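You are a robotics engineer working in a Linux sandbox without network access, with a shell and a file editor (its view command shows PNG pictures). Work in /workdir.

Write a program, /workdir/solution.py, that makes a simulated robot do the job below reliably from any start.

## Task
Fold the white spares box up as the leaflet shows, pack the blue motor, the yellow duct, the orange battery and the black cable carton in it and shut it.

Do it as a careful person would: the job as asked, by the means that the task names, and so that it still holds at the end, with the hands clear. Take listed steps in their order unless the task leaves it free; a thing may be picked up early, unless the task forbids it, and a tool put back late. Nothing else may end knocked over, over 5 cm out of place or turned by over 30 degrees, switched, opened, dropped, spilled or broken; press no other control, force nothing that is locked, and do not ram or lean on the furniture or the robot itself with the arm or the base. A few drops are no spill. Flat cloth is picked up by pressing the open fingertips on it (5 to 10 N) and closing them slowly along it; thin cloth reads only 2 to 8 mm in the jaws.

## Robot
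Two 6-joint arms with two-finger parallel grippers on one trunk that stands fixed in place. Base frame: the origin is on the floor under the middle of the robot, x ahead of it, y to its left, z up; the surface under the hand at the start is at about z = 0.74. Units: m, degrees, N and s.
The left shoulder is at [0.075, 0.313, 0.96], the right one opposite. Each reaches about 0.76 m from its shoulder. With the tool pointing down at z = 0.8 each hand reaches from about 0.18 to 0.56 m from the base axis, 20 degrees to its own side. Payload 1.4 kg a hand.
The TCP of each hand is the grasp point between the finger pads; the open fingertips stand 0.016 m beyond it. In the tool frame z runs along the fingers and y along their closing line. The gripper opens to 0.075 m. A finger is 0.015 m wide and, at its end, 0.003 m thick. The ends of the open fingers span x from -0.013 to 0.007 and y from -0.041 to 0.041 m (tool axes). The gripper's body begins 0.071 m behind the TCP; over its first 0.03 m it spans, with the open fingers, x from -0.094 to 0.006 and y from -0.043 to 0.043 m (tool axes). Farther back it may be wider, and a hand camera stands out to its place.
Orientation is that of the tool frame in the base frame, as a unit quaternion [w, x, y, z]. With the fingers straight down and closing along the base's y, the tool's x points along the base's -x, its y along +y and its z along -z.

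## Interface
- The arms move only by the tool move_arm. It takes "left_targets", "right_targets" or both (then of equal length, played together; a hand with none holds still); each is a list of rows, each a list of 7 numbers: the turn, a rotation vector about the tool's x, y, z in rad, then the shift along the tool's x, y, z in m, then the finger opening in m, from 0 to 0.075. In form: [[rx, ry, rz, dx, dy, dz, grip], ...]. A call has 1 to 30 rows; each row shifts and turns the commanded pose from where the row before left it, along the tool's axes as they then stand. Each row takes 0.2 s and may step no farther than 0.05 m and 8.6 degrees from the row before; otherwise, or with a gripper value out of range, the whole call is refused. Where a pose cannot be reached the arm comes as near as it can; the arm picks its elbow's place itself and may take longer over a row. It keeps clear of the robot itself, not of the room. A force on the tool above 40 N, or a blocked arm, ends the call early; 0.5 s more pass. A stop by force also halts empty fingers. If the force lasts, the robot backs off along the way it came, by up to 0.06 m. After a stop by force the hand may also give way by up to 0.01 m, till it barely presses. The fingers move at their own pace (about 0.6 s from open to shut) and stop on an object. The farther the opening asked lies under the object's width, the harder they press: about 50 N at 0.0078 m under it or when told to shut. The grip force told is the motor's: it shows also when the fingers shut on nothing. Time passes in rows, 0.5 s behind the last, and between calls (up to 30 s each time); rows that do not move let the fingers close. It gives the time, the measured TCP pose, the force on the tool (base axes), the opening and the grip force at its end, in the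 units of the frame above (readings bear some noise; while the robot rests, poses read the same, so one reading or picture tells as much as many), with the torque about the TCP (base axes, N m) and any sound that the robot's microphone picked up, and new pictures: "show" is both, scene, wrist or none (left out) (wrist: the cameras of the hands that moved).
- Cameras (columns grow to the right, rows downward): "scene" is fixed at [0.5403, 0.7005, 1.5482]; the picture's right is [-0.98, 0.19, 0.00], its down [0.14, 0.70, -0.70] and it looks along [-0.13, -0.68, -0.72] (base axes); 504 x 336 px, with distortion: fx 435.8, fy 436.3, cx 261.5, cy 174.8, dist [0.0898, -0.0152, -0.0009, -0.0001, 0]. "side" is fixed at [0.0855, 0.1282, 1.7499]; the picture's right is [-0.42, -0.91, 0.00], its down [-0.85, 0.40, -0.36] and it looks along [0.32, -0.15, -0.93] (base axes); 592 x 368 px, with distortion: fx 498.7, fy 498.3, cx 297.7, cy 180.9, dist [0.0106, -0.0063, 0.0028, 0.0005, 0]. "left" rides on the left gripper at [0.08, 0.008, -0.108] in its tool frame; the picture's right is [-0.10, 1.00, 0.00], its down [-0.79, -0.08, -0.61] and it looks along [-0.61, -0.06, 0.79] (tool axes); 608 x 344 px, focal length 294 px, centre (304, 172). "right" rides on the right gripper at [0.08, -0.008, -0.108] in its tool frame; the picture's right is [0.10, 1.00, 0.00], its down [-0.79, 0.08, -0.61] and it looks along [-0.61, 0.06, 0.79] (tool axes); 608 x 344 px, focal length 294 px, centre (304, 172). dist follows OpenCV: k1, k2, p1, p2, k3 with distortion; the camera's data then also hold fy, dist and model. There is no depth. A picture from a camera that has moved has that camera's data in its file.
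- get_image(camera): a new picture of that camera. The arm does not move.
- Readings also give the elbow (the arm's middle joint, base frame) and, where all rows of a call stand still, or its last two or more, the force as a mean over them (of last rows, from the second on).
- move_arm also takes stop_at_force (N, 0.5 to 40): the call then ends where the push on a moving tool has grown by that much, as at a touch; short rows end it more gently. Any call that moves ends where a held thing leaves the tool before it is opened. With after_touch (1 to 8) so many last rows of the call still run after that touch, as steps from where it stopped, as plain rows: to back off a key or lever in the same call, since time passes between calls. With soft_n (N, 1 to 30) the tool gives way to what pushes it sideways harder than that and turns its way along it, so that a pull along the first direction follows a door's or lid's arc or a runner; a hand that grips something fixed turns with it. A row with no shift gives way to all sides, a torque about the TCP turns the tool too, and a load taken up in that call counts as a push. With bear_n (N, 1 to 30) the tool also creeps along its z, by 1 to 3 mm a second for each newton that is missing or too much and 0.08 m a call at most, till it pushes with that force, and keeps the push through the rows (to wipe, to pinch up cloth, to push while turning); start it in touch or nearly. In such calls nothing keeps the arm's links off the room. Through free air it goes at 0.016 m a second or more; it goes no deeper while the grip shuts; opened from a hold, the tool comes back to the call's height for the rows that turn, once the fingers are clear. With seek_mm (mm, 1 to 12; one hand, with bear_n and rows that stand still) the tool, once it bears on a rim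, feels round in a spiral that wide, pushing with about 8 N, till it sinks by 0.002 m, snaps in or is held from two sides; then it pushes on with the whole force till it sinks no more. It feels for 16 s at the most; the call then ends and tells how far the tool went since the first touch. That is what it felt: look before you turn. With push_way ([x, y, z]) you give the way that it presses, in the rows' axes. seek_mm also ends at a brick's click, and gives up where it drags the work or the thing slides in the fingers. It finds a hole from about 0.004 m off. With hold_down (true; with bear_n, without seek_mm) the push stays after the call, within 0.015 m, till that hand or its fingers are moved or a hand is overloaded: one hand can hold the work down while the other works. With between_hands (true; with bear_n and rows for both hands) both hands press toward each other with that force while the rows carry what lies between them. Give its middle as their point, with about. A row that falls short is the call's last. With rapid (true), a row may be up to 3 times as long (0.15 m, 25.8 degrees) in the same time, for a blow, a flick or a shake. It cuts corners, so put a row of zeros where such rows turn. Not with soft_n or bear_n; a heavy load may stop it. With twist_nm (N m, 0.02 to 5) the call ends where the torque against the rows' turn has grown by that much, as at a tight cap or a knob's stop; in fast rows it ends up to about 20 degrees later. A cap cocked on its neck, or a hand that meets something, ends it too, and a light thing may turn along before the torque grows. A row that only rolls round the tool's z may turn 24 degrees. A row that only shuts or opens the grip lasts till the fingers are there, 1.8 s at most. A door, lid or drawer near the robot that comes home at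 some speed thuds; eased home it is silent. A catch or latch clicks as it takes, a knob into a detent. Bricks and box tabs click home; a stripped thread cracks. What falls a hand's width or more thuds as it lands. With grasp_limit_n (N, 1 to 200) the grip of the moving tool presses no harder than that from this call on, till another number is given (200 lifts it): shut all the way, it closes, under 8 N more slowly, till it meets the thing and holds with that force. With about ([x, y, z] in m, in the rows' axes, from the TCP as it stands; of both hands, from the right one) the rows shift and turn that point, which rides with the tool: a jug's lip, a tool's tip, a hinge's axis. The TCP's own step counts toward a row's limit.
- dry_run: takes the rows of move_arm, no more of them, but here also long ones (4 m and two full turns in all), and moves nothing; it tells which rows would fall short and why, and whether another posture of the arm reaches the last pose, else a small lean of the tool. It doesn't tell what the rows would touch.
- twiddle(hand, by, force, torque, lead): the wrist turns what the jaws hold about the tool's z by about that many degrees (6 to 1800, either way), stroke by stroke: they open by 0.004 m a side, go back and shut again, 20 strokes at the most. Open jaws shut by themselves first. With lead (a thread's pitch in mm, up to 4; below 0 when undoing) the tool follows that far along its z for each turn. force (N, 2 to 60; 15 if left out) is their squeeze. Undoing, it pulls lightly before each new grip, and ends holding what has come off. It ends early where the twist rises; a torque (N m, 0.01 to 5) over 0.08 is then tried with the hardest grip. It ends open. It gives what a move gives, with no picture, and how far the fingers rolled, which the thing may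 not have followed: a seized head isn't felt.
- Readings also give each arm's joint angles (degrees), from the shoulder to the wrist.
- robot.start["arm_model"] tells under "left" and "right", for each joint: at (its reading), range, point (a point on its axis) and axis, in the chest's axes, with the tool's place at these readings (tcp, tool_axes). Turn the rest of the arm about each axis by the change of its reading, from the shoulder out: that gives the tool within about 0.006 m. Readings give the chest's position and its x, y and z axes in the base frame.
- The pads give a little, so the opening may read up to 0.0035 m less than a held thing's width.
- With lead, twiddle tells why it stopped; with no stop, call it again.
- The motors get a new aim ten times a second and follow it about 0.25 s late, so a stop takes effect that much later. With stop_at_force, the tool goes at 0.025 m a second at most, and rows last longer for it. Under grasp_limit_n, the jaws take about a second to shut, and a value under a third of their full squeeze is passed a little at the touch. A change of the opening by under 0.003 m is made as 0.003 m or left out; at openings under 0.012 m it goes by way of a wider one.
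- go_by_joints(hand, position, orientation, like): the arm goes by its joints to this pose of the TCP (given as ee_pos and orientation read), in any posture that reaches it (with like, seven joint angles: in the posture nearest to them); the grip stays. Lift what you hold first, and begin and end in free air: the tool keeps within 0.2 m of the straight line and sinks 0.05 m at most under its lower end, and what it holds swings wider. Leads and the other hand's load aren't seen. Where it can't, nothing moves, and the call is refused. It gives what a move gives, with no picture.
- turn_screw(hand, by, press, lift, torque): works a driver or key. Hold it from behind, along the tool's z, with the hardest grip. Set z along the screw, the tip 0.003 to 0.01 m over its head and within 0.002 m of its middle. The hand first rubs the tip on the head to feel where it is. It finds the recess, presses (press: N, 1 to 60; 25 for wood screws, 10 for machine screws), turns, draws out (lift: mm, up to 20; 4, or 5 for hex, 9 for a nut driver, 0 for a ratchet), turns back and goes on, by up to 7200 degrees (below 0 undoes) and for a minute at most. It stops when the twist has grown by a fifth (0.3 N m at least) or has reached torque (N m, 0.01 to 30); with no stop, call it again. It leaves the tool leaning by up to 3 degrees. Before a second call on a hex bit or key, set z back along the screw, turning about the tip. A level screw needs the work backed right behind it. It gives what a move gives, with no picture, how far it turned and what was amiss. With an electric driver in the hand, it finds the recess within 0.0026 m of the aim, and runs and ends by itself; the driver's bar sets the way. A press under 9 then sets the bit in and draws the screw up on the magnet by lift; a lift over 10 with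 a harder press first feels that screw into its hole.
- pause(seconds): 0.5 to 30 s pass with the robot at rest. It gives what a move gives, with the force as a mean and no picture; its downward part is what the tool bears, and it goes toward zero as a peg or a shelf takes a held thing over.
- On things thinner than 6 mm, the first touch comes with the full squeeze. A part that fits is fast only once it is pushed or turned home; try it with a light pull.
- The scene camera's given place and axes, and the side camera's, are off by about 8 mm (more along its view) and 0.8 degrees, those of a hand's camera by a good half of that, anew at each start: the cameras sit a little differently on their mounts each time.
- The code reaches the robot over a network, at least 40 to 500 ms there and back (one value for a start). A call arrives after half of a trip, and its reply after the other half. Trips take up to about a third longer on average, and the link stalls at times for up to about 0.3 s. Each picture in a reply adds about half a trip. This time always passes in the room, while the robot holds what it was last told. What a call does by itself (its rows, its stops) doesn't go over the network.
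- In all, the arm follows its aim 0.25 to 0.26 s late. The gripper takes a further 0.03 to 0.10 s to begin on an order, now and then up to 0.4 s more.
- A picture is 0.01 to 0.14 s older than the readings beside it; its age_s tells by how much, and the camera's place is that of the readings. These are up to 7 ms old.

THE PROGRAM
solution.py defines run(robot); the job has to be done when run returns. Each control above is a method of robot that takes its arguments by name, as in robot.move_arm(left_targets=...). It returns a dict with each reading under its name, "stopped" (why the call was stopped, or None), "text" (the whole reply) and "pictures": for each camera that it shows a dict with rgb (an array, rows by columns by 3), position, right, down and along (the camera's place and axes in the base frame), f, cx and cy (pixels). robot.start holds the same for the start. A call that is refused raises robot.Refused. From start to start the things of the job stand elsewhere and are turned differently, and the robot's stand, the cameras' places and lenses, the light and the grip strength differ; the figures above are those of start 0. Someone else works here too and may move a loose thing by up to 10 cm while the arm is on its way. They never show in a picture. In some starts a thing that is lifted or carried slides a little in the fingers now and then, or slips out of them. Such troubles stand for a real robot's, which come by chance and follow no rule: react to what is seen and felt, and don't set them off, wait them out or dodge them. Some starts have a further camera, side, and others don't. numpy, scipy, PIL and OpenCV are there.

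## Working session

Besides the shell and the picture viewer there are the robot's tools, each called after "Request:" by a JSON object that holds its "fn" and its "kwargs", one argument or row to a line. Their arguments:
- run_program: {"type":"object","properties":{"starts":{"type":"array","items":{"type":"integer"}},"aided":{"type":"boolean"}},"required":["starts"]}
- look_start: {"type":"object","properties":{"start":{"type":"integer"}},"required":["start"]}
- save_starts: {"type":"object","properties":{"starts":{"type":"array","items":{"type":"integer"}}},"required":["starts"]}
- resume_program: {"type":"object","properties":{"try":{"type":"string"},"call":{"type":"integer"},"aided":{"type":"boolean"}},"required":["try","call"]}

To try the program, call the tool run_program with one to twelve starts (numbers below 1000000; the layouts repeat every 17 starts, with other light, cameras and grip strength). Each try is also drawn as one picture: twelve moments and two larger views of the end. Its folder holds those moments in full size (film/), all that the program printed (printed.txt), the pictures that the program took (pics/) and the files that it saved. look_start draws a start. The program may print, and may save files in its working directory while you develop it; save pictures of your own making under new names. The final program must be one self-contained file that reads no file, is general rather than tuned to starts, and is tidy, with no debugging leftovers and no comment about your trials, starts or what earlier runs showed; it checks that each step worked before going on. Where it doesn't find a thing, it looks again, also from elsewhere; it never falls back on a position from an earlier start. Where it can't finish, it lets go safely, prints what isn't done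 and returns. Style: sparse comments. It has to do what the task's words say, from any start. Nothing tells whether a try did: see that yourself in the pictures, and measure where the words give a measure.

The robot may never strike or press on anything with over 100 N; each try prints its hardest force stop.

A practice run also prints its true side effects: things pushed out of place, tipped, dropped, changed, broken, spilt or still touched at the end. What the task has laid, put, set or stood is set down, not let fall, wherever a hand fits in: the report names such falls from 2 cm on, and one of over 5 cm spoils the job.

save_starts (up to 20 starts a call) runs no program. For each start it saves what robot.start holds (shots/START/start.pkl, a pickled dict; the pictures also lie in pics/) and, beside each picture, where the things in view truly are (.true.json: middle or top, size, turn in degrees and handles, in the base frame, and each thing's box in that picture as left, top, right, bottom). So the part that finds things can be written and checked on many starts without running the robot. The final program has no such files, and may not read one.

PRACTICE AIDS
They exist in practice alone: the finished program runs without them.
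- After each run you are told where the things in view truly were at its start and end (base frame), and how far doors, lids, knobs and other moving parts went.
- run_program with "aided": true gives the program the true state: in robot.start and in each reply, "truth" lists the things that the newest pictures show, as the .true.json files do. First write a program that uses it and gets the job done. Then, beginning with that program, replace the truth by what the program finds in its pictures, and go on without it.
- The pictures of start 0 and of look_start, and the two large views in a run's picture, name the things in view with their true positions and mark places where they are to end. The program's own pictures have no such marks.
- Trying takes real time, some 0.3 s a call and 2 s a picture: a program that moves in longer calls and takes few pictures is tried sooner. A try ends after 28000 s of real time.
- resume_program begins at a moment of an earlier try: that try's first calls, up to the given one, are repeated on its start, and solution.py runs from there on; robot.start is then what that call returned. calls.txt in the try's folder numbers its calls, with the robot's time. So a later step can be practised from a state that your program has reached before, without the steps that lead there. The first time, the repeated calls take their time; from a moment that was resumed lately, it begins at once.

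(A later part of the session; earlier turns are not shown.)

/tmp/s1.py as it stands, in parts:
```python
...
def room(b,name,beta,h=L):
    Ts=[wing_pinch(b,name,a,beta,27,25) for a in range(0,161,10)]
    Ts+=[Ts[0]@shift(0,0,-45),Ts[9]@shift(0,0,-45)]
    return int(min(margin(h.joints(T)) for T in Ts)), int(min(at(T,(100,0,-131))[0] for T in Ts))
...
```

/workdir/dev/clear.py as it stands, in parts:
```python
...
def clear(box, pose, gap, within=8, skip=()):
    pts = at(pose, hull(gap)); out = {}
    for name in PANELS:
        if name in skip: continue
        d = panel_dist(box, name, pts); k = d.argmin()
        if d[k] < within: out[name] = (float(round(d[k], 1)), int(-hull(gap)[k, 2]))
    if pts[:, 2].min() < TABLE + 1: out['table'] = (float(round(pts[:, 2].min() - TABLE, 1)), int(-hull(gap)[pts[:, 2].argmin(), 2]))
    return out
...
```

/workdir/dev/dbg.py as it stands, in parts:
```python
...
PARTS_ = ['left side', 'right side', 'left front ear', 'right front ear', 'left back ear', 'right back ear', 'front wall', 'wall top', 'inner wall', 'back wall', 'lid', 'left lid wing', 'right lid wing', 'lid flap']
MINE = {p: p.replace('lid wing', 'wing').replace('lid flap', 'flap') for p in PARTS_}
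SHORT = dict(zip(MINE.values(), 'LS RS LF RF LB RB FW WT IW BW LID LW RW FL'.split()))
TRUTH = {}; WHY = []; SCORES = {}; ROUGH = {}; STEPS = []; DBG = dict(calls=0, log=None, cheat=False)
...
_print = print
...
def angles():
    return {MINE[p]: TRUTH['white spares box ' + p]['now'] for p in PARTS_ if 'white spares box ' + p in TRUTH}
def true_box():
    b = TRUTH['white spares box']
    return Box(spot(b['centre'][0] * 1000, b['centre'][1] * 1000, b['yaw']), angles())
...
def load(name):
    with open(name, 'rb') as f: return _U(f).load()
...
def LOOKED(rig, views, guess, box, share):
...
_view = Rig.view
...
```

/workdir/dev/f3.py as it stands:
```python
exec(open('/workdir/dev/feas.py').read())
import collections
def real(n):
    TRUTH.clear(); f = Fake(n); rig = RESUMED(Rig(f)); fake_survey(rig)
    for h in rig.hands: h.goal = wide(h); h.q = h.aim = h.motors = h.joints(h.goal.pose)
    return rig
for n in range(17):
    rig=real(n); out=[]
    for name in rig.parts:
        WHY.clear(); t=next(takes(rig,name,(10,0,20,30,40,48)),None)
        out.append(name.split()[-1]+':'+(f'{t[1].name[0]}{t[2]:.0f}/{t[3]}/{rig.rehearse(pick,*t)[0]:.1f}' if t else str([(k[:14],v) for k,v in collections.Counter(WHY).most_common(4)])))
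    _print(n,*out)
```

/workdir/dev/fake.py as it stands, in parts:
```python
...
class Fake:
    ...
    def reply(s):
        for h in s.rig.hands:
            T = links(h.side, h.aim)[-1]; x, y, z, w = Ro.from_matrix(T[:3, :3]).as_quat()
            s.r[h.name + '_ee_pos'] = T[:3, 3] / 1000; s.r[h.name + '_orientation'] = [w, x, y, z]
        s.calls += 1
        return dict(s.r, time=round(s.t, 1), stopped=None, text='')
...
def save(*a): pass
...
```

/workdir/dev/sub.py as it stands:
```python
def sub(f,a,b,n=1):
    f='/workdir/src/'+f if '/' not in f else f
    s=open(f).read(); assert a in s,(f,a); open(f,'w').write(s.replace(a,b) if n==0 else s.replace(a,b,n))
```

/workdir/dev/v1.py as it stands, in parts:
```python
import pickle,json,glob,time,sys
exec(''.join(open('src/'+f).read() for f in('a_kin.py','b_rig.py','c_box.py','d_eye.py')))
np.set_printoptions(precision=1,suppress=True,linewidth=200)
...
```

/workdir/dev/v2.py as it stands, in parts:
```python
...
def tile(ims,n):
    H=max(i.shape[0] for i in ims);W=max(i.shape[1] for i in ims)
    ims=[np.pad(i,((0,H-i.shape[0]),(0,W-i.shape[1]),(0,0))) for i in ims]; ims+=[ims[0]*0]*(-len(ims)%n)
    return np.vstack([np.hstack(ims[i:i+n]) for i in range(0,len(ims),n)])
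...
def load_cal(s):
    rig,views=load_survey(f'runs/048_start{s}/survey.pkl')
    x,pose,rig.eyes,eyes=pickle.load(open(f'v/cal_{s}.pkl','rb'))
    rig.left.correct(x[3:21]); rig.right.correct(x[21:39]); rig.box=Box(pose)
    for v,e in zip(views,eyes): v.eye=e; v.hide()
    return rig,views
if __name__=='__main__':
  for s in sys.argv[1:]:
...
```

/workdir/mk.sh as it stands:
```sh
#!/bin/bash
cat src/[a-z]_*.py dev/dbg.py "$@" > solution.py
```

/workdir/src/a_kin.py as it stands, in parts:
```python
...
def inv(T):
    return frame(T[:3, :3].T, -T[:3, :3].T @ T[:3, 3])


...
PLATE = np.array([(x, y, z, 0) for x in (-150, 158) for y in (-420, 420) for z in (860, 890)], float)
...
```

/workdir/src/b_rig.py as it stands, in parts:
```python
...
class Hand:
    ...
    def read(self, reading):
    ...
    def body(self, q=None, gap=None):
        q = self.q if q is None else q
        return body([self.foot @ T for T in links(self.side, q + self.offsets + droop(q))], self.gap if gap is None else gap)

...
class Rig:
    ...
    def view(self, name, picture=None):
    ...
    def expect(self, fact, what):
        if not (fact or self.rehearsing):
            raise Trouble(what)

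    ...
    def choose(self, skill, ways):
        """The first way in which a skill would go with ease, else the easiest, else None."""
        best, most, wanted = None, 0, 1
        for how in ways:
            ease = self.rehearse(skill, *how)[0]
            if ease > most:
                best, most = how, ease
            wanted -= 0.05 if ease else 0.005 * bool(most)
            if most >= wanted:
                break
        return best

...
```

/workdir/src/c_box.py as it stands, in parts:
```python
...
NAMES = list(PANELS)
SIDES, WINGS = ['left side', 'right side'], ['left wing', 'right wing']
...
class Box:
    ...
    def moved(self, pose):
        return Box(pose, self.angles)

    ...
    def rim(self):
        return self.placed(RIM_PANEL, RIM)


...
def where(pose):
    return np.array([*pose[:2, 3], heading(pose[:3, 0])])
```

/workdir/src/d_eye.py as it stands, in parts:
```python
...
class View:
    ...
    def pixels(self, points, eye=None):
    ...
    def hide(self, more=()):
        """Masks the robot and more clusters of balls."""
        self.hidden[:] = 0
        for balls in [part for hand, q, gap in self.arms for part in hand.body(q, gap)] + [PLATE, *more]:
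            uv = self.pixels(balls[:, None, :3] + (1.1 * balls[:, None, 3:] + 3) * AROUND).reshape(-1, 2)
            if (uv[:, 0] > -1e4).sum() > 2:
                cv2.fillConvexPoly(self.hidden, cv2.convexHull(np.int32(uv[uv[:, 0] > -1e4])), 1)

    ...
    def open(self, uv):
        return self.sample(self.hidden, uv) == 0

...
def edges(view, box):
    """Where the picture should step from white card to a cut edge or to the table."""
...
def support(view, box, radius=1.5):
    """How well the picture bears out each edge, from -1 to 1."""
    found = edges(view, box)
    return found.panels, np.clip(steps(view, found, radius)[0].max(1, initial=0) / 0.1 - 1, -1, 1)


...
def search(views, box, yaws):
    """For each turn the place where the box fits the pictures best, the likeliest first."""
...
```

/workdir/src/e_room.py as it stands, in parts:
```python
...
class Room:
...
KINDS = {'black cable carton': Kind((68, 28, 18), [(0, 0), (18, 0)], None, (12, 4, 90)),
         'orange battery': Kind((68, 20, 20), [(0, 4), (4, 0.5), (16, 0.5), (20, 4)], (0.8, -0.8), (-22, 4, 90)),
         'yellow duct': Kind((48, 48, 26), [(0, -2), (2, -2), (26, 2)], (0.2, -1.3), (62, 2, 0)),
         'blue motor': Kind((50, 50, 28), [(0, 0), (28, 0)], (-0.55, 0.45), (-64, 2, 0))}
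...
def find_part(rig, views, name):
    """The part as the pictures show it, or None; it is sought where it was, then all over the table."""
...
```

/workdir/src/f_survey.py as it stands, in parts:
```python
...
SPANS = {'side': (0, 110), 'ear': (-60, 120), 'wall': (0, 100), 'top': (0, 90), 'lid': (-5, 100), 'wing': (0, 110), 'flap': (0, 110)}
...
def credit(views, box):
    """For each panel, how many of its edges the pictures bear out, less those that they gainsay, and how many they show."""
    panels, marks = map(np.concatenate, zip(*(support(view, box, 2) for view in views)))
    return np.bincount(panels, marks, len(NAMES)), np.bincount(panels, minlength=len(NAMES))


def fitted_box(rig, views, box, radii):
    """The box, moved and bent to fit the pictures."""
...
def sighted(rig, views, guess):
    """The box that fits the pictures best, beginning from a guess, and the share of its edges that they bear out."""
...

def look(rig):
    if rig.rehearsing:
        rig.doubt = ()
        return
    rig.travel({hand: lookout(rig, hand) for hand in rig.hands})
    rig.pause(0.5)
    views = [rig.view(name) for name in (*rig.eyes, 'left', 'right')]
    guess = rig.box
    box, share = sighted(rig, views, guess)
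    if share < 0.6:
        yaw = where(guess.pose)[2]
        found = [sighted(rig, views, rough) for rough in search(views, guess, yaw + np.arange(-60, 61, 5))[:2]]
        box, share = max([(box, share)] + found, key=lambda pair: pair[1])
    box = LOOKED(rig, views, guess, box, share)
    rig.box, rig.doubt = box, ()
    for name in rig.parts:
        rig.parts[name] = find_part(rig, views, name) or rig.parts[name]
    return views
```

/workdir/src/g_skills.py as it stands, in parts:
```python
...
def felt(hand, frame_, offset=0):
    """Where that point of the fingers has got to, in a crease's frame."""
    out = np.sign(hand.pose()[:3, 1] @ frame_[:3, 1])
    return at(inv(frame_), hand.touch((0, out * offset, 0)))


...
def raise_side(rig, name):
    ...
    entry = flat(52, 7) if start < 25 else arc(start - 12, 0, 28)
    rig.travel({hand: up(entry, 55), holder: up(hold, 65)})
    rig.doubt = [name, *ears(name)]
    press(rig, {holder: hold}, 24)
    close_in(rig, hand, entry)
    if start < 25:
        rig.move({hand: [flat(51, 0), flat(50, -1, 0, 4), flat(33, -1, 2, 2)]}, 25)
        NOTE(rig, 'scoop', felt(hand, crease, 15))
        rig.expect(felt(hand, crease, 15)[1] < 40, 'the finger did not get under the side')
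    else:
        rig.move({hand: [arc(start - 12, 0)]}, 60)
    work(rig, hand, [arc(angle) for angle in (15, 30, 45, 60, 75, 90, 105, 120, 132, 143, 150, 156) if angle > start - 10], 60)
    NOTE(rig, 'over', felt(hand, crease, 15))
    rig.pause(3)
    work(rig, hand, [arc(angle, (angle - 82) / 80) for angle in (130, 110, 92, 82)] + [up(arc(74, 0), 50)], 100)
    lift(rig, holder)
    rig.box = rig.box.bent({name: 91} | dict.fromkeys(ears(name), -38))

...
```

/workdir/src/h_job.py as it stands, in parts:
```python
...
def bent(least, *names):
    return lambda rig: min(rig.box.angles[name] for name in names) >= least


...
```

```bash
cd /workdir; cat > dev/v8.py <<'EOF'
exec(open('/workdir/dev/v2.py').read().split("if __name__")[0])
ims=[]
for s in (0,2,5,7,11,14):
    rig,views=load_cal(s); DBG['robot']=rig.robot; t0=time.time()
    rig.room=Room(views,rig.box)
    for name in reversed(KINDS): rig.parts[name]=find_part(rig,views,name)
    rig.room=Room(views,rig.box,rig.parts.values())
    save(f'runs/048_start{s}/state_0.pkl',(rig,TRUTH))
    _print(s,rig.room.near,rig.room.right,SCORES,round(time.time()-t0,1))
EOF
python dev/v8.py; python dev/f3.py | sed -n '1p;3p;6p;8p;12p;15p'
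cat > dev/stop5.py <<'EOF'
DBG.update(stop=5, cheat=True)
EOF
./mk.sh dev/stop5.py
```

```text
0 192 -280 {'blue motor': [np.float64(0.5)], 'yellow duct': [np.float64(0.68)], 'orange battery': [np.float64(0.69)], 'black cable carton': [np.float64(0.59)]} 3.2
2 324 -424 {'blue motor': [np.float64(0.49)], 'yellow duct': [np.float64(0.58)], 'orange battery': [np.float64(0.74)], 'black cable carton': [np.float64(0.66)]} 3.2
5 192 -324 {'blue motor': [np.float64(0.65)], 'yellow duct': [np.float64(0.75)], 'orange battery': [np.float64(0.68)], 'black cable carton': [np.float64(0.63)]} 3.1
7 220 -420 {'blue motor': [np.float64(0.58)], 'yellow duct': [np.float64(0.7)], 'orange battery': [np.float64(0.67)], 'black cable carton': [np.float64(0.57)]} 3.1
11 192 -580 {'blue motor': [np.float64(0.59)], 'yellow duct': [np.float64(0.76)], 'orange battery': [np.float64(0.69)], 'black cable carton': [np.float64(0.59)]} 3.1
14 192 -376 {'blue motor': [np.float64(0.69)], 'yellow duct': [np.float64(0.66)], 'orange battery': [np.float64(0.78)], 'black cable carton': [np.float64(0.61)]} 3.2
0 motor:l1/10/1.0 duct:l-4/10/1.0 battery:r60/10/1.0 carton:r102/10/1.0
2 motor:l-8/40/1.0 duct:l-4/10/1.0 battery:r-27/10/1.0 carton:r39/10/1.0
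5 motor:l3/10/1.0 duct:l-1/10/1.0 battery:[('an arm would c', 63), ('the left hand ', 34), ('the right hand', 23)] carton:r-20/10/1.0
7 motor:l-9/10/1.0 duct:l-15/20/1.0 battery:r-37/30/1.0 carton:r-13/10/1.0
11 motor:l-35/10/1.0 duct:l-23/10/1.0 battery:r-58/30/0.9 carton:r45/10/1.0
14 motor:l-16/10/1.0 duct:l-3/10/1.0 battery:r21/10/1.0 carton:r41/10/1.0
```

Request:
{"fn": "run_program", "kwargs": {
  "starts": [13],
  "aided": true
}}

```text
start 13: the program ran to its end; ended at 488 s after 328 calls; force stops 1, the hardest at 40 N; side effects: none; picture: runs/049_start13/film.png
truly, at the start (base frame, m): white spares box middle [0.365, 0.034, 0.741], turned -98.0 degrees; blue motor middle [0.445, 0.357, 0.754], turned -2.0 degrees; white spares box inside top [0.367, 0.034, 0.743], turned -98.0 degrees; yellow duct middle [0.388, 0.245, 0.753], turned -75.0 degrees; orange battery middle [0.396, -0.182, 0.75], turned -99.0 degrees; black cable carton middle [0.605, -0.148, 0.749], turned 174.0 degrees; white spares box right side middle [0.347, -0.087, 0.741], turned to 0.0 degrees (shut 90.0, open 0.0); white spares box right front ear middle [0.267, -0.075, 0.741], turned to -0.0 degrees (shut 90.0, open 0.0); white spares box left front ear middle [0.302, 0.166, 0.741], turned to -0.0 degrees (shut 90.0, open 0.0); white spares box left side middle [0.383, 0.155, 0.741], turned to 0.0 degrees (shut 90.0, open 0.0); white spares box right back ear middle [0.426, -0.098, 0.741], turned to 0.0 degrees (shut 90.0, open 0.0); white spares box front wall middle [0.286, 0.045, 0.741], turned to -0.0 degrees (shut 90.0, open 0.0); white spares box left back ear middle [0.461, 0.143, 0.741], turned to 0.0 degrees (shut 90.0, open 0.0); white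 spares box wall top middle [0.263, 0.049, 0.741], turned to -0.0 degrees (shut 90.0, open 0.0); white spares box inner wall middle [0.239, 0.052, 0.741], turned to -0.0 degrees (shut 90.0, open 0.0); white spares box back wall middle [0.444, 0.022, 0.741], turned to -0.0 degrees (shut 90.0, open 0.0)
truly, at the end (base frame, m): white spares box middle [0.391, 0.01, 0.741], turned -90.0 degrees; blue motor middle [0.38, 0.372, 0.754], turned 3.0 degrees; white spares box inside top [0.393, 0.01, 0.743], turned -90.0 degrees; yellow duct middle [0.364, 0.292, 0.753], turned -68.0 degrees; orange battery middle [0.504, -0.253, 0.75], turned -175.0 degrees; black cable carton middle [0.508, -0.173, 0.749], turned -163.0 degrees; white spares box right side middle [0.391, -0.092, 0.762], turned to 89.0 degrees (shut 90.0, open 0.0); white spares box left side middle [0.392, 0.111, 0.762], turned to 90.6 degrees (shut 90.0, open 0.0); white spares box right front ear middle [0.333, -0.066, 0.762], turned to 85.3 degrees (shut 90.0, open 0.0); white spares box left front ear middle [0.334, 0.086, 0.762], turned to 85.1 degrees (shut 90.0, open 0.0); white spares box right back ear middle [0.45, -0.07, 0.762], turned to 81.9 degrees (shut 90.0, open 0.0); white spares box left back ear middle [0.45, 0.087, 0.762], turned to 85.1 degrees (shut 90.0, open 0.0); spinner nut middle [0.365, 0.455, 0.749], turned -90.0 degrees; white spares box front wall middle [0.312, 0.01, 0.742], turned to 0.5 degrees (shut 90.0, open 0.0); white spares box wall top middle [0.288, 0.01, 0.742], turned to -0.0 degrees (shut 90.0, open 0.0); white spares box inner wall middle [0.264, 0.01, 0.742], turned to -0.0 degrees (shut 90.0, open 0.0)
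truly, parts that move: white spares box right side turns from 90 (shut) to 0 (open) degrees: 0 at the start, -0.1 to 159.1 on the way, 89 at the end; white spares box right front ear turns from 90 (shut) to 0 (open) degrees: -0 at the start, -73.1 to 151.5 on the way, 85.3 at the end; white spares box left front ear turns from 90 (shut) to 0 (open) degrees: -0 at the start, -75.5 to 151.4 on the way, 85.1 at the end; white spares box left side turns from 90 (shut) to 0 (open) degrees: 0 at the start, -0.1 to 159.6 on the way, 90.6 at the end; white spares box right back ear turns from 90 (shut) to 0 (open) degrees: 0 at the start, -73.1 to 146 on the way, 81.9 at the end; white spares box front wall turns from 90 (shut) to 0 (open) degrees: -0 at the start, -0 to 1.8 on the way, 0.5 at the end; white spares box left back ear turns from 90 (shut) to 0 (open) degrees: 0 at the start, -75.4 to 151.7 on the way, 85.1 at the end; white spares box wall top turns from 90 (shut) to 0 (open) degrees: -0 at the start, -0 to -0 on the way, -0 at the end
debug stop
```

```bash
cd /workdir; cat runs/049_start13/log.txt
```

```text
== 83.0 stage 1 make room | cpu 10
  box [367.   33.9 -98.3] off [ 2.  -0.1 -0.3] near/right 228 -324 {'blue motor': [np.float64(0.49)], 'yellow duct': [np.float64(0.66)], 'orange battery': [np.float64(0.75)], 'black cable carton': [np.float64(0.5)]}
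   blue motor [444.8 356.8  24.6] off [-4.   0.3] 0
   yellow duct [389.6 244.9  -0.8] off [-1.5  0.1] 0
   orange battery [ 398.3 -182.5   82.3] off [ 1.5 -0.3] 1
   black cable carton [ 606.1 -146.9   -6.7] off [0.1 2.5] -1
  83.0 awkward (blue motor yellow duct orange battery black cable carton)
  114.1 parked blue motor [384.  372.   12.5]
  134.0 parked yellow duct [368.  292.   -1.5]
  158.1 parked orange battery [ 512.  -252.     6.1]
  177.3 parked black cable carton [ 512.  -172.    15.8]
== 177.3 stage 2 raise the sides | cpu 16
  177.3 raise the sides 0.81
  184.8 pressed [-1.6  3.3  2.3]
  193.0 edge [ 0.9 42.2  1.2] 1.3
  196.7 top [-4.9 24.2  7.1]
  204.5 look [366.3  32.7 -98.1] share 0.95 off [ 0.3 -0.7  0.2] LS 7/8 RS 3/1
  212.5 pressed [-5.2 -4.   3. ]
  220.6 edge [ 2.6 41.3  1.7] 1.1
  224.3 top [ 0.6 39.  -2.4]
  232.2 look [366.4  32.9 -98.2] share 0.95 off [ 0.1 -0.6  0.2] LS 10/11 RS 10/8
  239.8 pressed [-7.1 -7.2 -2.6]
  245.3 scoop [ 2.8 39.5  1.9]
  249.5 over [  1.8 -20.4  19.2]
  261.0 look [365.9  32.8 -98.2] share 0.87 off [ 1.3 -0.9  0.1] LS 86/88 LF -36/-35 LB 14/-35 CHEAT
  269.6 pressed [-2.9  3.7  0.1]
  ! stopped 275.1 stopped in row 10 (right hand): the force on the tool passed its limit at 40 N (the readings are from after the stop); t
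  278.0 scoop [-3.2 39.9  2.5]
  282.1 over [ -0.8 -23.1  20.5]
  293.2 look [366.8  32.9 -98.2] share 0.83 off [-0.  -0.2  0.2] RS 89/88 RF -36/-36 RB -35/-36
  293.2 raise the sides 0.85
  301.5 pressed [-5.6 -2.7 -2. ]
  309.8 over [ -0.4 -19.6  11.3]
  321.3 look [366.9  33.7 -98.2] share 0.83 off [ 0.2 -0.1  0.1] LS 92/94 LF -41/-41 LB -0/-41 CHEAT
== 321.3 stage 3 fold in the ears of the left side | cpu 24
  321.3 move to [392.  10. -80.] swing (left left side -1 15)
  344.9 look [393.1  10.9 -80. ] share 0.74 off [-1.2 -0.6  0.4] 
  344.9 fold in the ears of the left side 0.97
  356.2 pressed [-3.  -2.5  2.2]
  406.8 look [393.8  14.  -79.9] share 0.75 off [-1.2  0.1  0.4] LF 85/85 LB -1/85 CHEAT
== 406.8 stage 4 fold in the ears of the right side | cpu 27
  406.8 move to [392.  10. -90.] swing (left left side -1 15)
  429.4 look [393.4  12.6 -89.8] share 0.75 off [-0.8 -0.5  0.5] 
  429.4 fold in the ears of the right side 1
  440.0 pressed [0.4 6.1 1.3]
  486.5 look [392.8  10.  -90.3] share 0.75 off [-0.2 -0.1 -0. ] RF 86/85 RB 81/82
== 486.5 stage 5 roll in the front wall | cpu 30
>> debug stop
```

```bash
cd /workdir; cat > dev/vl.py <<'EOF'
exec(open('/workdir/dev/v2.py').read().split("if __name__")[0])
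def load_look(path):
    rig,packed,guess,box,truth=load(path); TRUTH.clear(); TRUTH.update(truth)
    views=[]
    for name,pic,arms in packed:
        for h,(q,g) in zip(rig.hands,arms): h.q,h.gap=q,g
        views.append(_view(rig,name,pic))
    true=None
    if 'white spares box' in TRUTH and hasattr(rig,'gauge'):
        true=true_box(); true=true.moved(rig.gauge@true.pose)
    return rig,views,guess,box,true
def crop(view,box,zoom=2,size=(640,400)):
    uv=view.pixels(box.rim()); uv=uv[uv[:,0]>-1e3]; H,W=view.white.shape
    lo=np.clip(uv.min(0)-10,0,(W-40,H-40)).astype(int); hi=np.clip(uv.max(0)+10,lo+40,(W,H)).astype(int)
    z=min(size[0]/(hi[0]-lo[0]),size[1]/(hi[1]-lo[1]),4)
    I=view.rgb[...,::-1]*(1-0.3*view.hidden[...,None]*[0,1,1]); I=cv2.resize(np.uint8(I[lo[1]:hi[1],lo[0]:hi[0]]),None,fx=z,fy=z,interpolation=cv2.INTER_CUBIC)
    e=edges(view,box); s=support(view,box,2)[1]
    for u,k in zip(e.uv,s): cv2.circle(I,tuple(np.int32((u-lo+.5)*z)),1,(0,255,0) if k>0 else (0,0,255),-1)
    return I
if __name__=='__main__':
    rig,views,guess,box,true=load_look(sys.argv[1])
    b={'true':true,'est':box,'guess':guess}[sys.argv[2]]
    b=fitted_box(rig,views,b,(3,2)) if sys.argv[2]!='guess' else b
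    cv2.imwrite('/workdir/v/a.png',tile([crop(v,b) for v in views],2))
    for name in sys.argv[3:]:
        name=next(k for k,v in SHORT.items() if v==name)
        for a in range(*SPANS[name.split()[-1]],10):
            m,c=credit(views,b.bent({name:a})); _print(a,round(m.sum()),round(m[NAMES.index(name)]),c[NAMES.index(name)],end=' | ')
        _print()
EOF
ls runs/049_start13/look*; python dev/vl.py runs/049_start13/look_00406.8.pkl true LB LF; grep -n "275\.\|272\.\|273\.\|271\." runs/049_start13/calls.txt | cut -c1-250
```

```text
runs/049_start13/look_00204.5.pkl
runs/049_start13/look_00232.2.pkl
runs/049_start13/look_00261.0.pkl
runs/049_start13/look_00293.2.pkl
runs/049_start13/look_00321.3.pkl
runs/049_start13/look_00344.9.pkl
runs/049_start13/look_00406.8.pkl
runs/049_start13/look_00429.4.pkl
runs/049_start13/look_00486.5.pkl
-60 624 -24 37 | -50 626 -23 38 | -40 624 -27 49 | -30 632 -20 42 | -20 641 -12 41 | -10 662 6 28 | 0 676 13 32 | 10 669 7 29 | 20 657 -5 33 | 30 655 -6 32 | 40 656 -5 32 | 50 657 -4 35 | 60 656 -5 44 | 70 659 -2 48 | 80 675 14 48 | 90 675 16 48 | 100 666 6 47 | 110 645 -7 49 | 
-60 557 -56 75 | -50 559 -52 76 | -40 561 -49 75 | -30 565 -42 64 | -20 569 -37 59 | -10 583 -22 59 | 0 620 12 76 | 10 587 -22 75 | 20 581 -30 71 | 30 585 -28 67 | 40 588 -25 68 | 50 598 -21 69 | 60 604 -17 69 | 70 619 -1 79 | 80 666 48 82 | 90 670 50 83 | 100 620 2 56 | 110 605 -13 55 | 
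195:195 271.6 s move_arm
196:196 272.5 s move_arm
197:197 275.1 s move_arm
```

View /workdir/v/a.png

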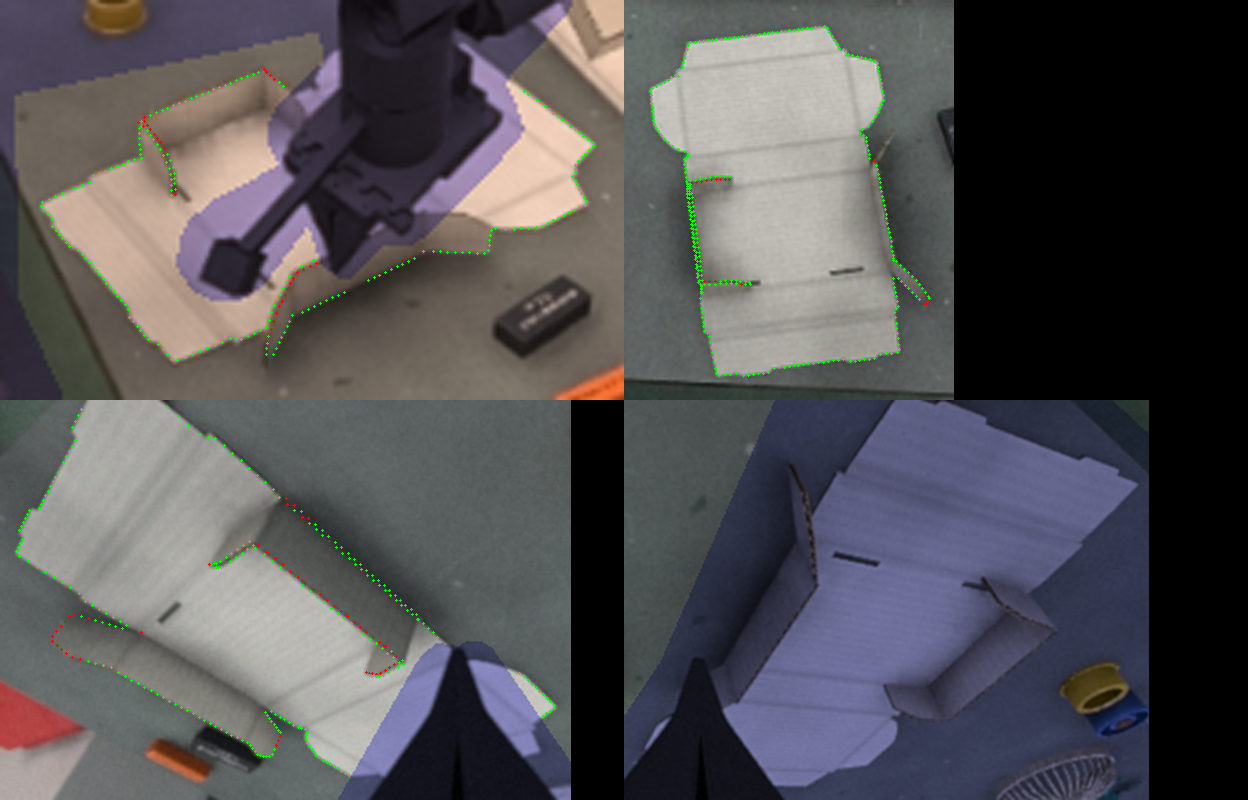

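```bash
cd /workdir; python - <<'EOF'
exec(open('dev/sub.py').read())
sub('d_eye.py',"for balls in [part for hand, q, gap in self.arms for part in hand.body(q, gap)] + [PLATE, *more]:",
"for balls in [part for hand, q, gap in self.arms for part in hand.body(q, gap)[:2 if hand is self.hand else 7]] + [PLATE, *more]:")
sub('b_rig.py',"best, most, wanted = None, 0, 1","best, most, wanted = None, 0, 0.85")
sub('g_skills.py',"""        rig.expect(felt(hand, crease, 15)[1] < 40, 'the finger did not get under the side')
""","")
EOF
./mk.sh; cat > dev/vt.py <<'EOF'
"""re-evaluates saved looks; usage: vt.py [-a] globs"""
exec(open('/workdir/dev/vl.py').read().split("if __name__")[0])
from multiprocessing import Pool
def one(job):
    path,drop=job
    rig,views,guess,box,true=load_look(path)
    if true is None: return None
    views=[v for v in views if v.name!=drop]
    t=rig.reply['time']; a=angles()
    fresh=[MINE[p] for p in PARTS_ if TRUTH.get('white spares box '+p,{}).get('when',-9)>=t-0.1]
    box,share=seen_box(rig,views,guess)
    off=where(inv(true.pose)@box.pose); err={n:box.angles[n]-a[n] for n in fresh}
    bad=[f'{SHORT[n]} {box.angles[n]:.0f}/{a[n]:.0f}(g{guess.angles[n]:.0f})' for n in err if abs(err[n])>(3 if n in SIDES else 5)]
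    return path,drop,share,off,bad,{n:err[n] for n in err if n in rig.doubt}
paths=sorted(p for g in sys.argv[1:] if g!='-a' for p in glob.glob(g))
with Pool(2) as P: R=[r for r in P.map(one,[(p,d) for p in paths for d in ('','side')]) if r]
for path,drop,share,off,bad,_ in R:
    if bad or np.abs(off).max()>3 or share<0.6 or '-a' in sys.argv: _print(path[5:],drop,f'{share:.2f}',off,*bad)
_print(len(R),'looks; rms off',np.sqrt(np.mean([r[3]**2 for r in R],0)),'share',np.percentile([100*r[2] for r in R],[0,10,50]))
_print(*[f'{SHORT[n]} {np.median(e):.1f}±{np.median(np.abs(e-np.median(e)))*1.5:.1f}' for n in NAMES[1:] for e in [np.array([r[5][n] for r in R if n in r[5]])] if len(e)])
EOF
python - <<'EOF'
exec(open('/workdir/dev/sub.py').read())
sub('f_survey.py','''def look(rig):
''','''def seen_box(rig, views, guess):
    box, share = sighted(rig, views, guess)
    if share < 0.6:
        yaw = where(guess.pose)[2]
        found = [sighted(rig, views, rough) for rough in search(views, guess, yaw + np.arange(-60, 61, 5))[:2]]
        box, share = max([(box, share)] + found, key=lambda pair: pair[1])
    return box, share


def look(rig):
''')
sub('f_survey.py','''    box, share = sighted(rig, views, guess)
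    if share < 0.6:
        yaw = where(guess.pose)[2]
        found = [sighted(rig, views, rough) for rough in search(views, guess, yaw + np.arange(-60, 61, 5))[:2]]
        box, share = max([(box, share)] + found, key=lambda pair: pair[1])
    box = LOOKED''','''    box, share = seen_box(rig, views, guess)
    box = LOOKED''')
EOF
./mk.sh; export OMP_NUM_THREADS=1 OPENBLAS_NUM_THREADS=1; time python dev/vt.py -a 'runs/049_start13/look*'
```

```text
Traceback (most recent call last):
  File "/workdir/dev/vt.py", line 2, in <module>
    exec(open('/workdir/dev/vl.py').read().split("if __name__")[0])
    ~~~~^^^^^^^^^^^^^^^^^^^^^^^^^^^^^^^^^^^^^^^^^^^^^^^^^^^^^^^^^^^
  File "<string>", line 1
    exec(open('/workdir/dev/v2.py').read().split("
                                                 ^
SyntaxError: unterminated string literal (detected at line 1)

real	0m0.034s
user	0m0.029s
sys	0m0.004s
```

```bash
cd /workdir; sed -i 's/\.split("if __name__")\[0\]/.split("\\nif __name__")[0]/' dev/*.py; export OMP_NUM_THREADS=1 OPENBLAS_NUM_THREADS=1; time python dev/vt.py -a 'runs/049_start13/look*'
```

```text
049_start13/look_00204.5.pkl  0.96 [ 0.2 -1.   0.2]
049_start13/look_00204.5.pkl side 0.94 [ 0.2 -1.   0.2]
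049_start13/look_00232.2.pkl  0.96 [-0.3 -0.9  0.1]
049_start13/look_00232.2.pkl side 0.94 [-0.3 -0.9  0.1]
049_start13/look_00261.0.pkl  0.89 [ 1.2 -0.6  0.1]
049_start13/look_00261.0.pkl side 0.86 [ 1.4 -0.6  0.1]
049_start13/look_00293.2.pkl  0.84 [-0.1 -0.6  0.2]
049_start13/look_00293.2.pkl side 0.79 [ 0.  -0.6  0.1]
049_start13/look_00321.3.pkl  0.83 [ 0.2 -0.3  0.1]
049_start13/look_00321.3.pkl side 0.78 [ 0.3 -0.3  0. ]
049_start13/look_00344.9.pkl  0.77 [-1.6 -0.6  0.4]
049_start13/look_00344.9.pkl side 0.70 [-1.7 -0.7  0.4]
049_start13/look_00406.8.pkl  0.75 [-0.8  0.1  0.5]
049_start13/look_00406.8.pkl side 0.69 [-0.9  0.   0.5]
049_start13/look_00429.4.pkl  0.76 [-0.9 -0.4  0.5]
049_start13/look_00429.4.pkl side 0.72 [-0.9 -0.5  0.4]
049_start13/look_00486.5.pkl  0.77 [-0.2  0.1 -0. ]
049_start13/look_00486.5.pkl side 0.73 [-0.2  0.1 -0. ]
18 looks; rms off [0.8 0.6 0.3] share [69.1 71.4 78.3]
LS -0.7±0.9 RS 0.3±0.4 LF -0.5±0.7 RF -0.0±1.1 LB 0.0±0.6 RB -0.2±1.3
real	0m6.611s
user	0m12.202s
sys	0m0.127s
```

```bash
cd /workdir; grep -n " 486\.5" runs/049_start13/calls.txt; echo "DBG.update(cheat=True)" > dev/cheat.py; ./mk.sh dev/cheat.py; export OMP_NUM_THREADS=1 OPENBLAS_NUM_THREADS=1; (timeout 1500 python dev/fake.py -v 0 2 5 > /tmp/k1.txt 2>&1 &) ; (timeout 1500 python dev/fake.py -v 7 11 14 13 > /tmp/k2.txt 2>&1 &); sleep 1
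```

```text
324:324 486.5 s pause
```

Request:
{"fn": "resume_program", "kwargs": {
  "try": "049_start13",
  "call": 324,
  "aided": true
}}

```text
start 13: the program crashed; ended at 487 s after 0 calls; force stops 1, the hardest at 40 N; side effects: none; picture: runs/050_start13/film.png
truly, at the start (base frame, m): white spares box middle [0.365, 0.034, 0.741], turned -98.0 degrees; blue motor middle [0.445, 0.357, 0.754], turned -2.0 degrees; white spares box inside top [0.367, 0.034, 0.743], turned -98.0 degrees; yellow duct middle [0.388, 0.245, 0.753], turned -75.0 degrees; orange battery middle [0.396, -0.182, 0.75], turned -99.0 degrees; black cable carton middle [0.605, -0.148, 0.749], turned 174.0 degrees; white spares box right side middle [0.347, -0.087, 0.741], turned to 0.0 degrees (shut 90.0, open 0.0); white spares box right front ear middle [0.267, -0.075, 0.741], turned to -0.0 degrees (shut 90.0, open 0.0); white spares box left front ear middle [0.302, 0.166, 0.741], turned to -0.0 degrees (shut 90.0, open 0.0); white spares box left side middle [0.383, 0.155, 0.741], turned to 0.0 degrees (shut 90.0, open 0.0); white spares box right back ear middle [0.426, -0.098, 0.741], turned to 0.0 degrees (shut 90.0, open 0.0); white spares box front wall middle [0.286, 0.045, 0.741], turned to -0.0 degrees (shut 90.0, open 0.0); white spares box left back ear middle [0.461, 0.143, 0.741], turned to 0.0 degrees (shut 90.0, open 0.0); white spares box wall top middle [0.263, 0.049, 0.741], turned to -0.0 degrees (shut 90.0, open 0.0); white spares box inner wall middle [0.239, 0.052, 0.741], turned to -0.0 degrees (shut 90.0, open 0.0); white spares box back wall middle [0.444, 0.022, 0.741], turned to -0.0 degrees (shut 90.0, open 0.0)
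truly, at the end (base frame, m): white spares box middle [0.391, 0.01, 0.741], turned -90.0 degrees; blue motor middle [0.38, 0.372, 0.754], turned 3.0 degrees; white spares box inside top [0.393, 0.01, 0.743], turned -90.0 degrees; yellow duct middle [0.364, 0.292, 0.753], turned -68.0 degrees; orange battery middle [0.504, -0.253, 0.75], turned -175.0 degrees; black cable carton middle [0.508, -0.173, 0.749], turned -163.0 degrees; white spares box right side middle [0.391, -0.092, 0.762], turned to 89.0 degrees (shut 90.0, open 0.0); white spares box left side middle [0.392, 0.111, 0.762], turned to 90.6 degrees (shut 90.0, open 0.0); white spares box right front ear middle [0.333, -0.066, 0.762], turned to 85.3 degrees (shut 90.0, open 0.0); white spares box left front ear middle [0.334, 0.086, 0.762], turned to 85.1 degrees (shut 90.0, open 0.0); white spares box right back ear middle [0.45, -0.07, 0.762], turned to 81.9 degrees (shut 90.0, open 0.0); white spares box left back ear middle [0.45, 0.087, 0.762], turned to 85.1 degrees (shut 90.0, open 0.0); spinner nut middle [0.365, 0.455, 0.749], turned -90.0 degrees; white spares box front wall middle [0.312, 0.01, 0.742], turned to 0.5 degrees (shut 90.0, open 0.0); white spares box wall top middle [0.288, 0.01, 0.742], turned to -0.0 degrees (shut 90.0, open 0.0); white spares box inner wall middle [0.264, 0.01, 0.742], turned to -0.0 degrees (shut 90.0, open 0.0)
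truly, parts that move: white spares box right side turns from 90 (shut) to 0 (open) degrees: 0 at the start, -0.1 to 159.1 on the way, 89 at the end; white spares box right front ear turns from 90 (shut) to 0 (open) degrees: -0 at the start, -73.1 to 151.5 on the way, 85.3 at the end; white spares box left front ear turns from 90 (shut) to 0 (open) degrees: -0 at the start, -75.5 to 151.4 on the way, 85.1 at the end; white spares box left side turns from 90 (shut) to 0 (open) degrees: 0 at the start, -0.1 to 159.6 on the way, 90.6 at the end; white spares box right back ear turns from 90 (shut) to 0 (open) degrees: 0 at the start, -73.1 to 146 on the way, 81.9 at the end; white spares box front wall turns from 90 (shut) to 0 (open) degrees: -0 at the start, -0 to 1.8 on the way, 0.5 at the end; white spares box left back ear turns from 90 (shut) to 0 (open) degrees: 0 at the start, -75.4 to 151.7 on the way, 85.1 at the end; white spares box wall top turns from 90 (shut) to 0 (open) degrees: -0 at the start, -0 to -0 on the way, -0 at the end
Traceback (most recent call last):
  File "solution.py", line 1969, in run
    try: _run(robot)
         ~~~~^^^^^^^
  File "solution.py", line 1872, in run
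    rig = RESUMED(Rig(robot))
                  ~~~^^^^^^^
  File "solution.py", line 291, in __init__
    self.left, self.right = self.hands = [Hand(name, robot.start) for name in ('left', 'right')]
                                          ~~~~^^^^^^^^^^^^^^^^^^^
  File "solution.py", line 191, in __init__
    self.mount = inv(links(self.side, self.q)[-1] @ shift(TCP_TO_TIP)) @ lens(reading['pictures'][name])
                                                                              ~~~~~~~~~~~~~~~~~~~^^^^^^
KeyError: 'left'
```

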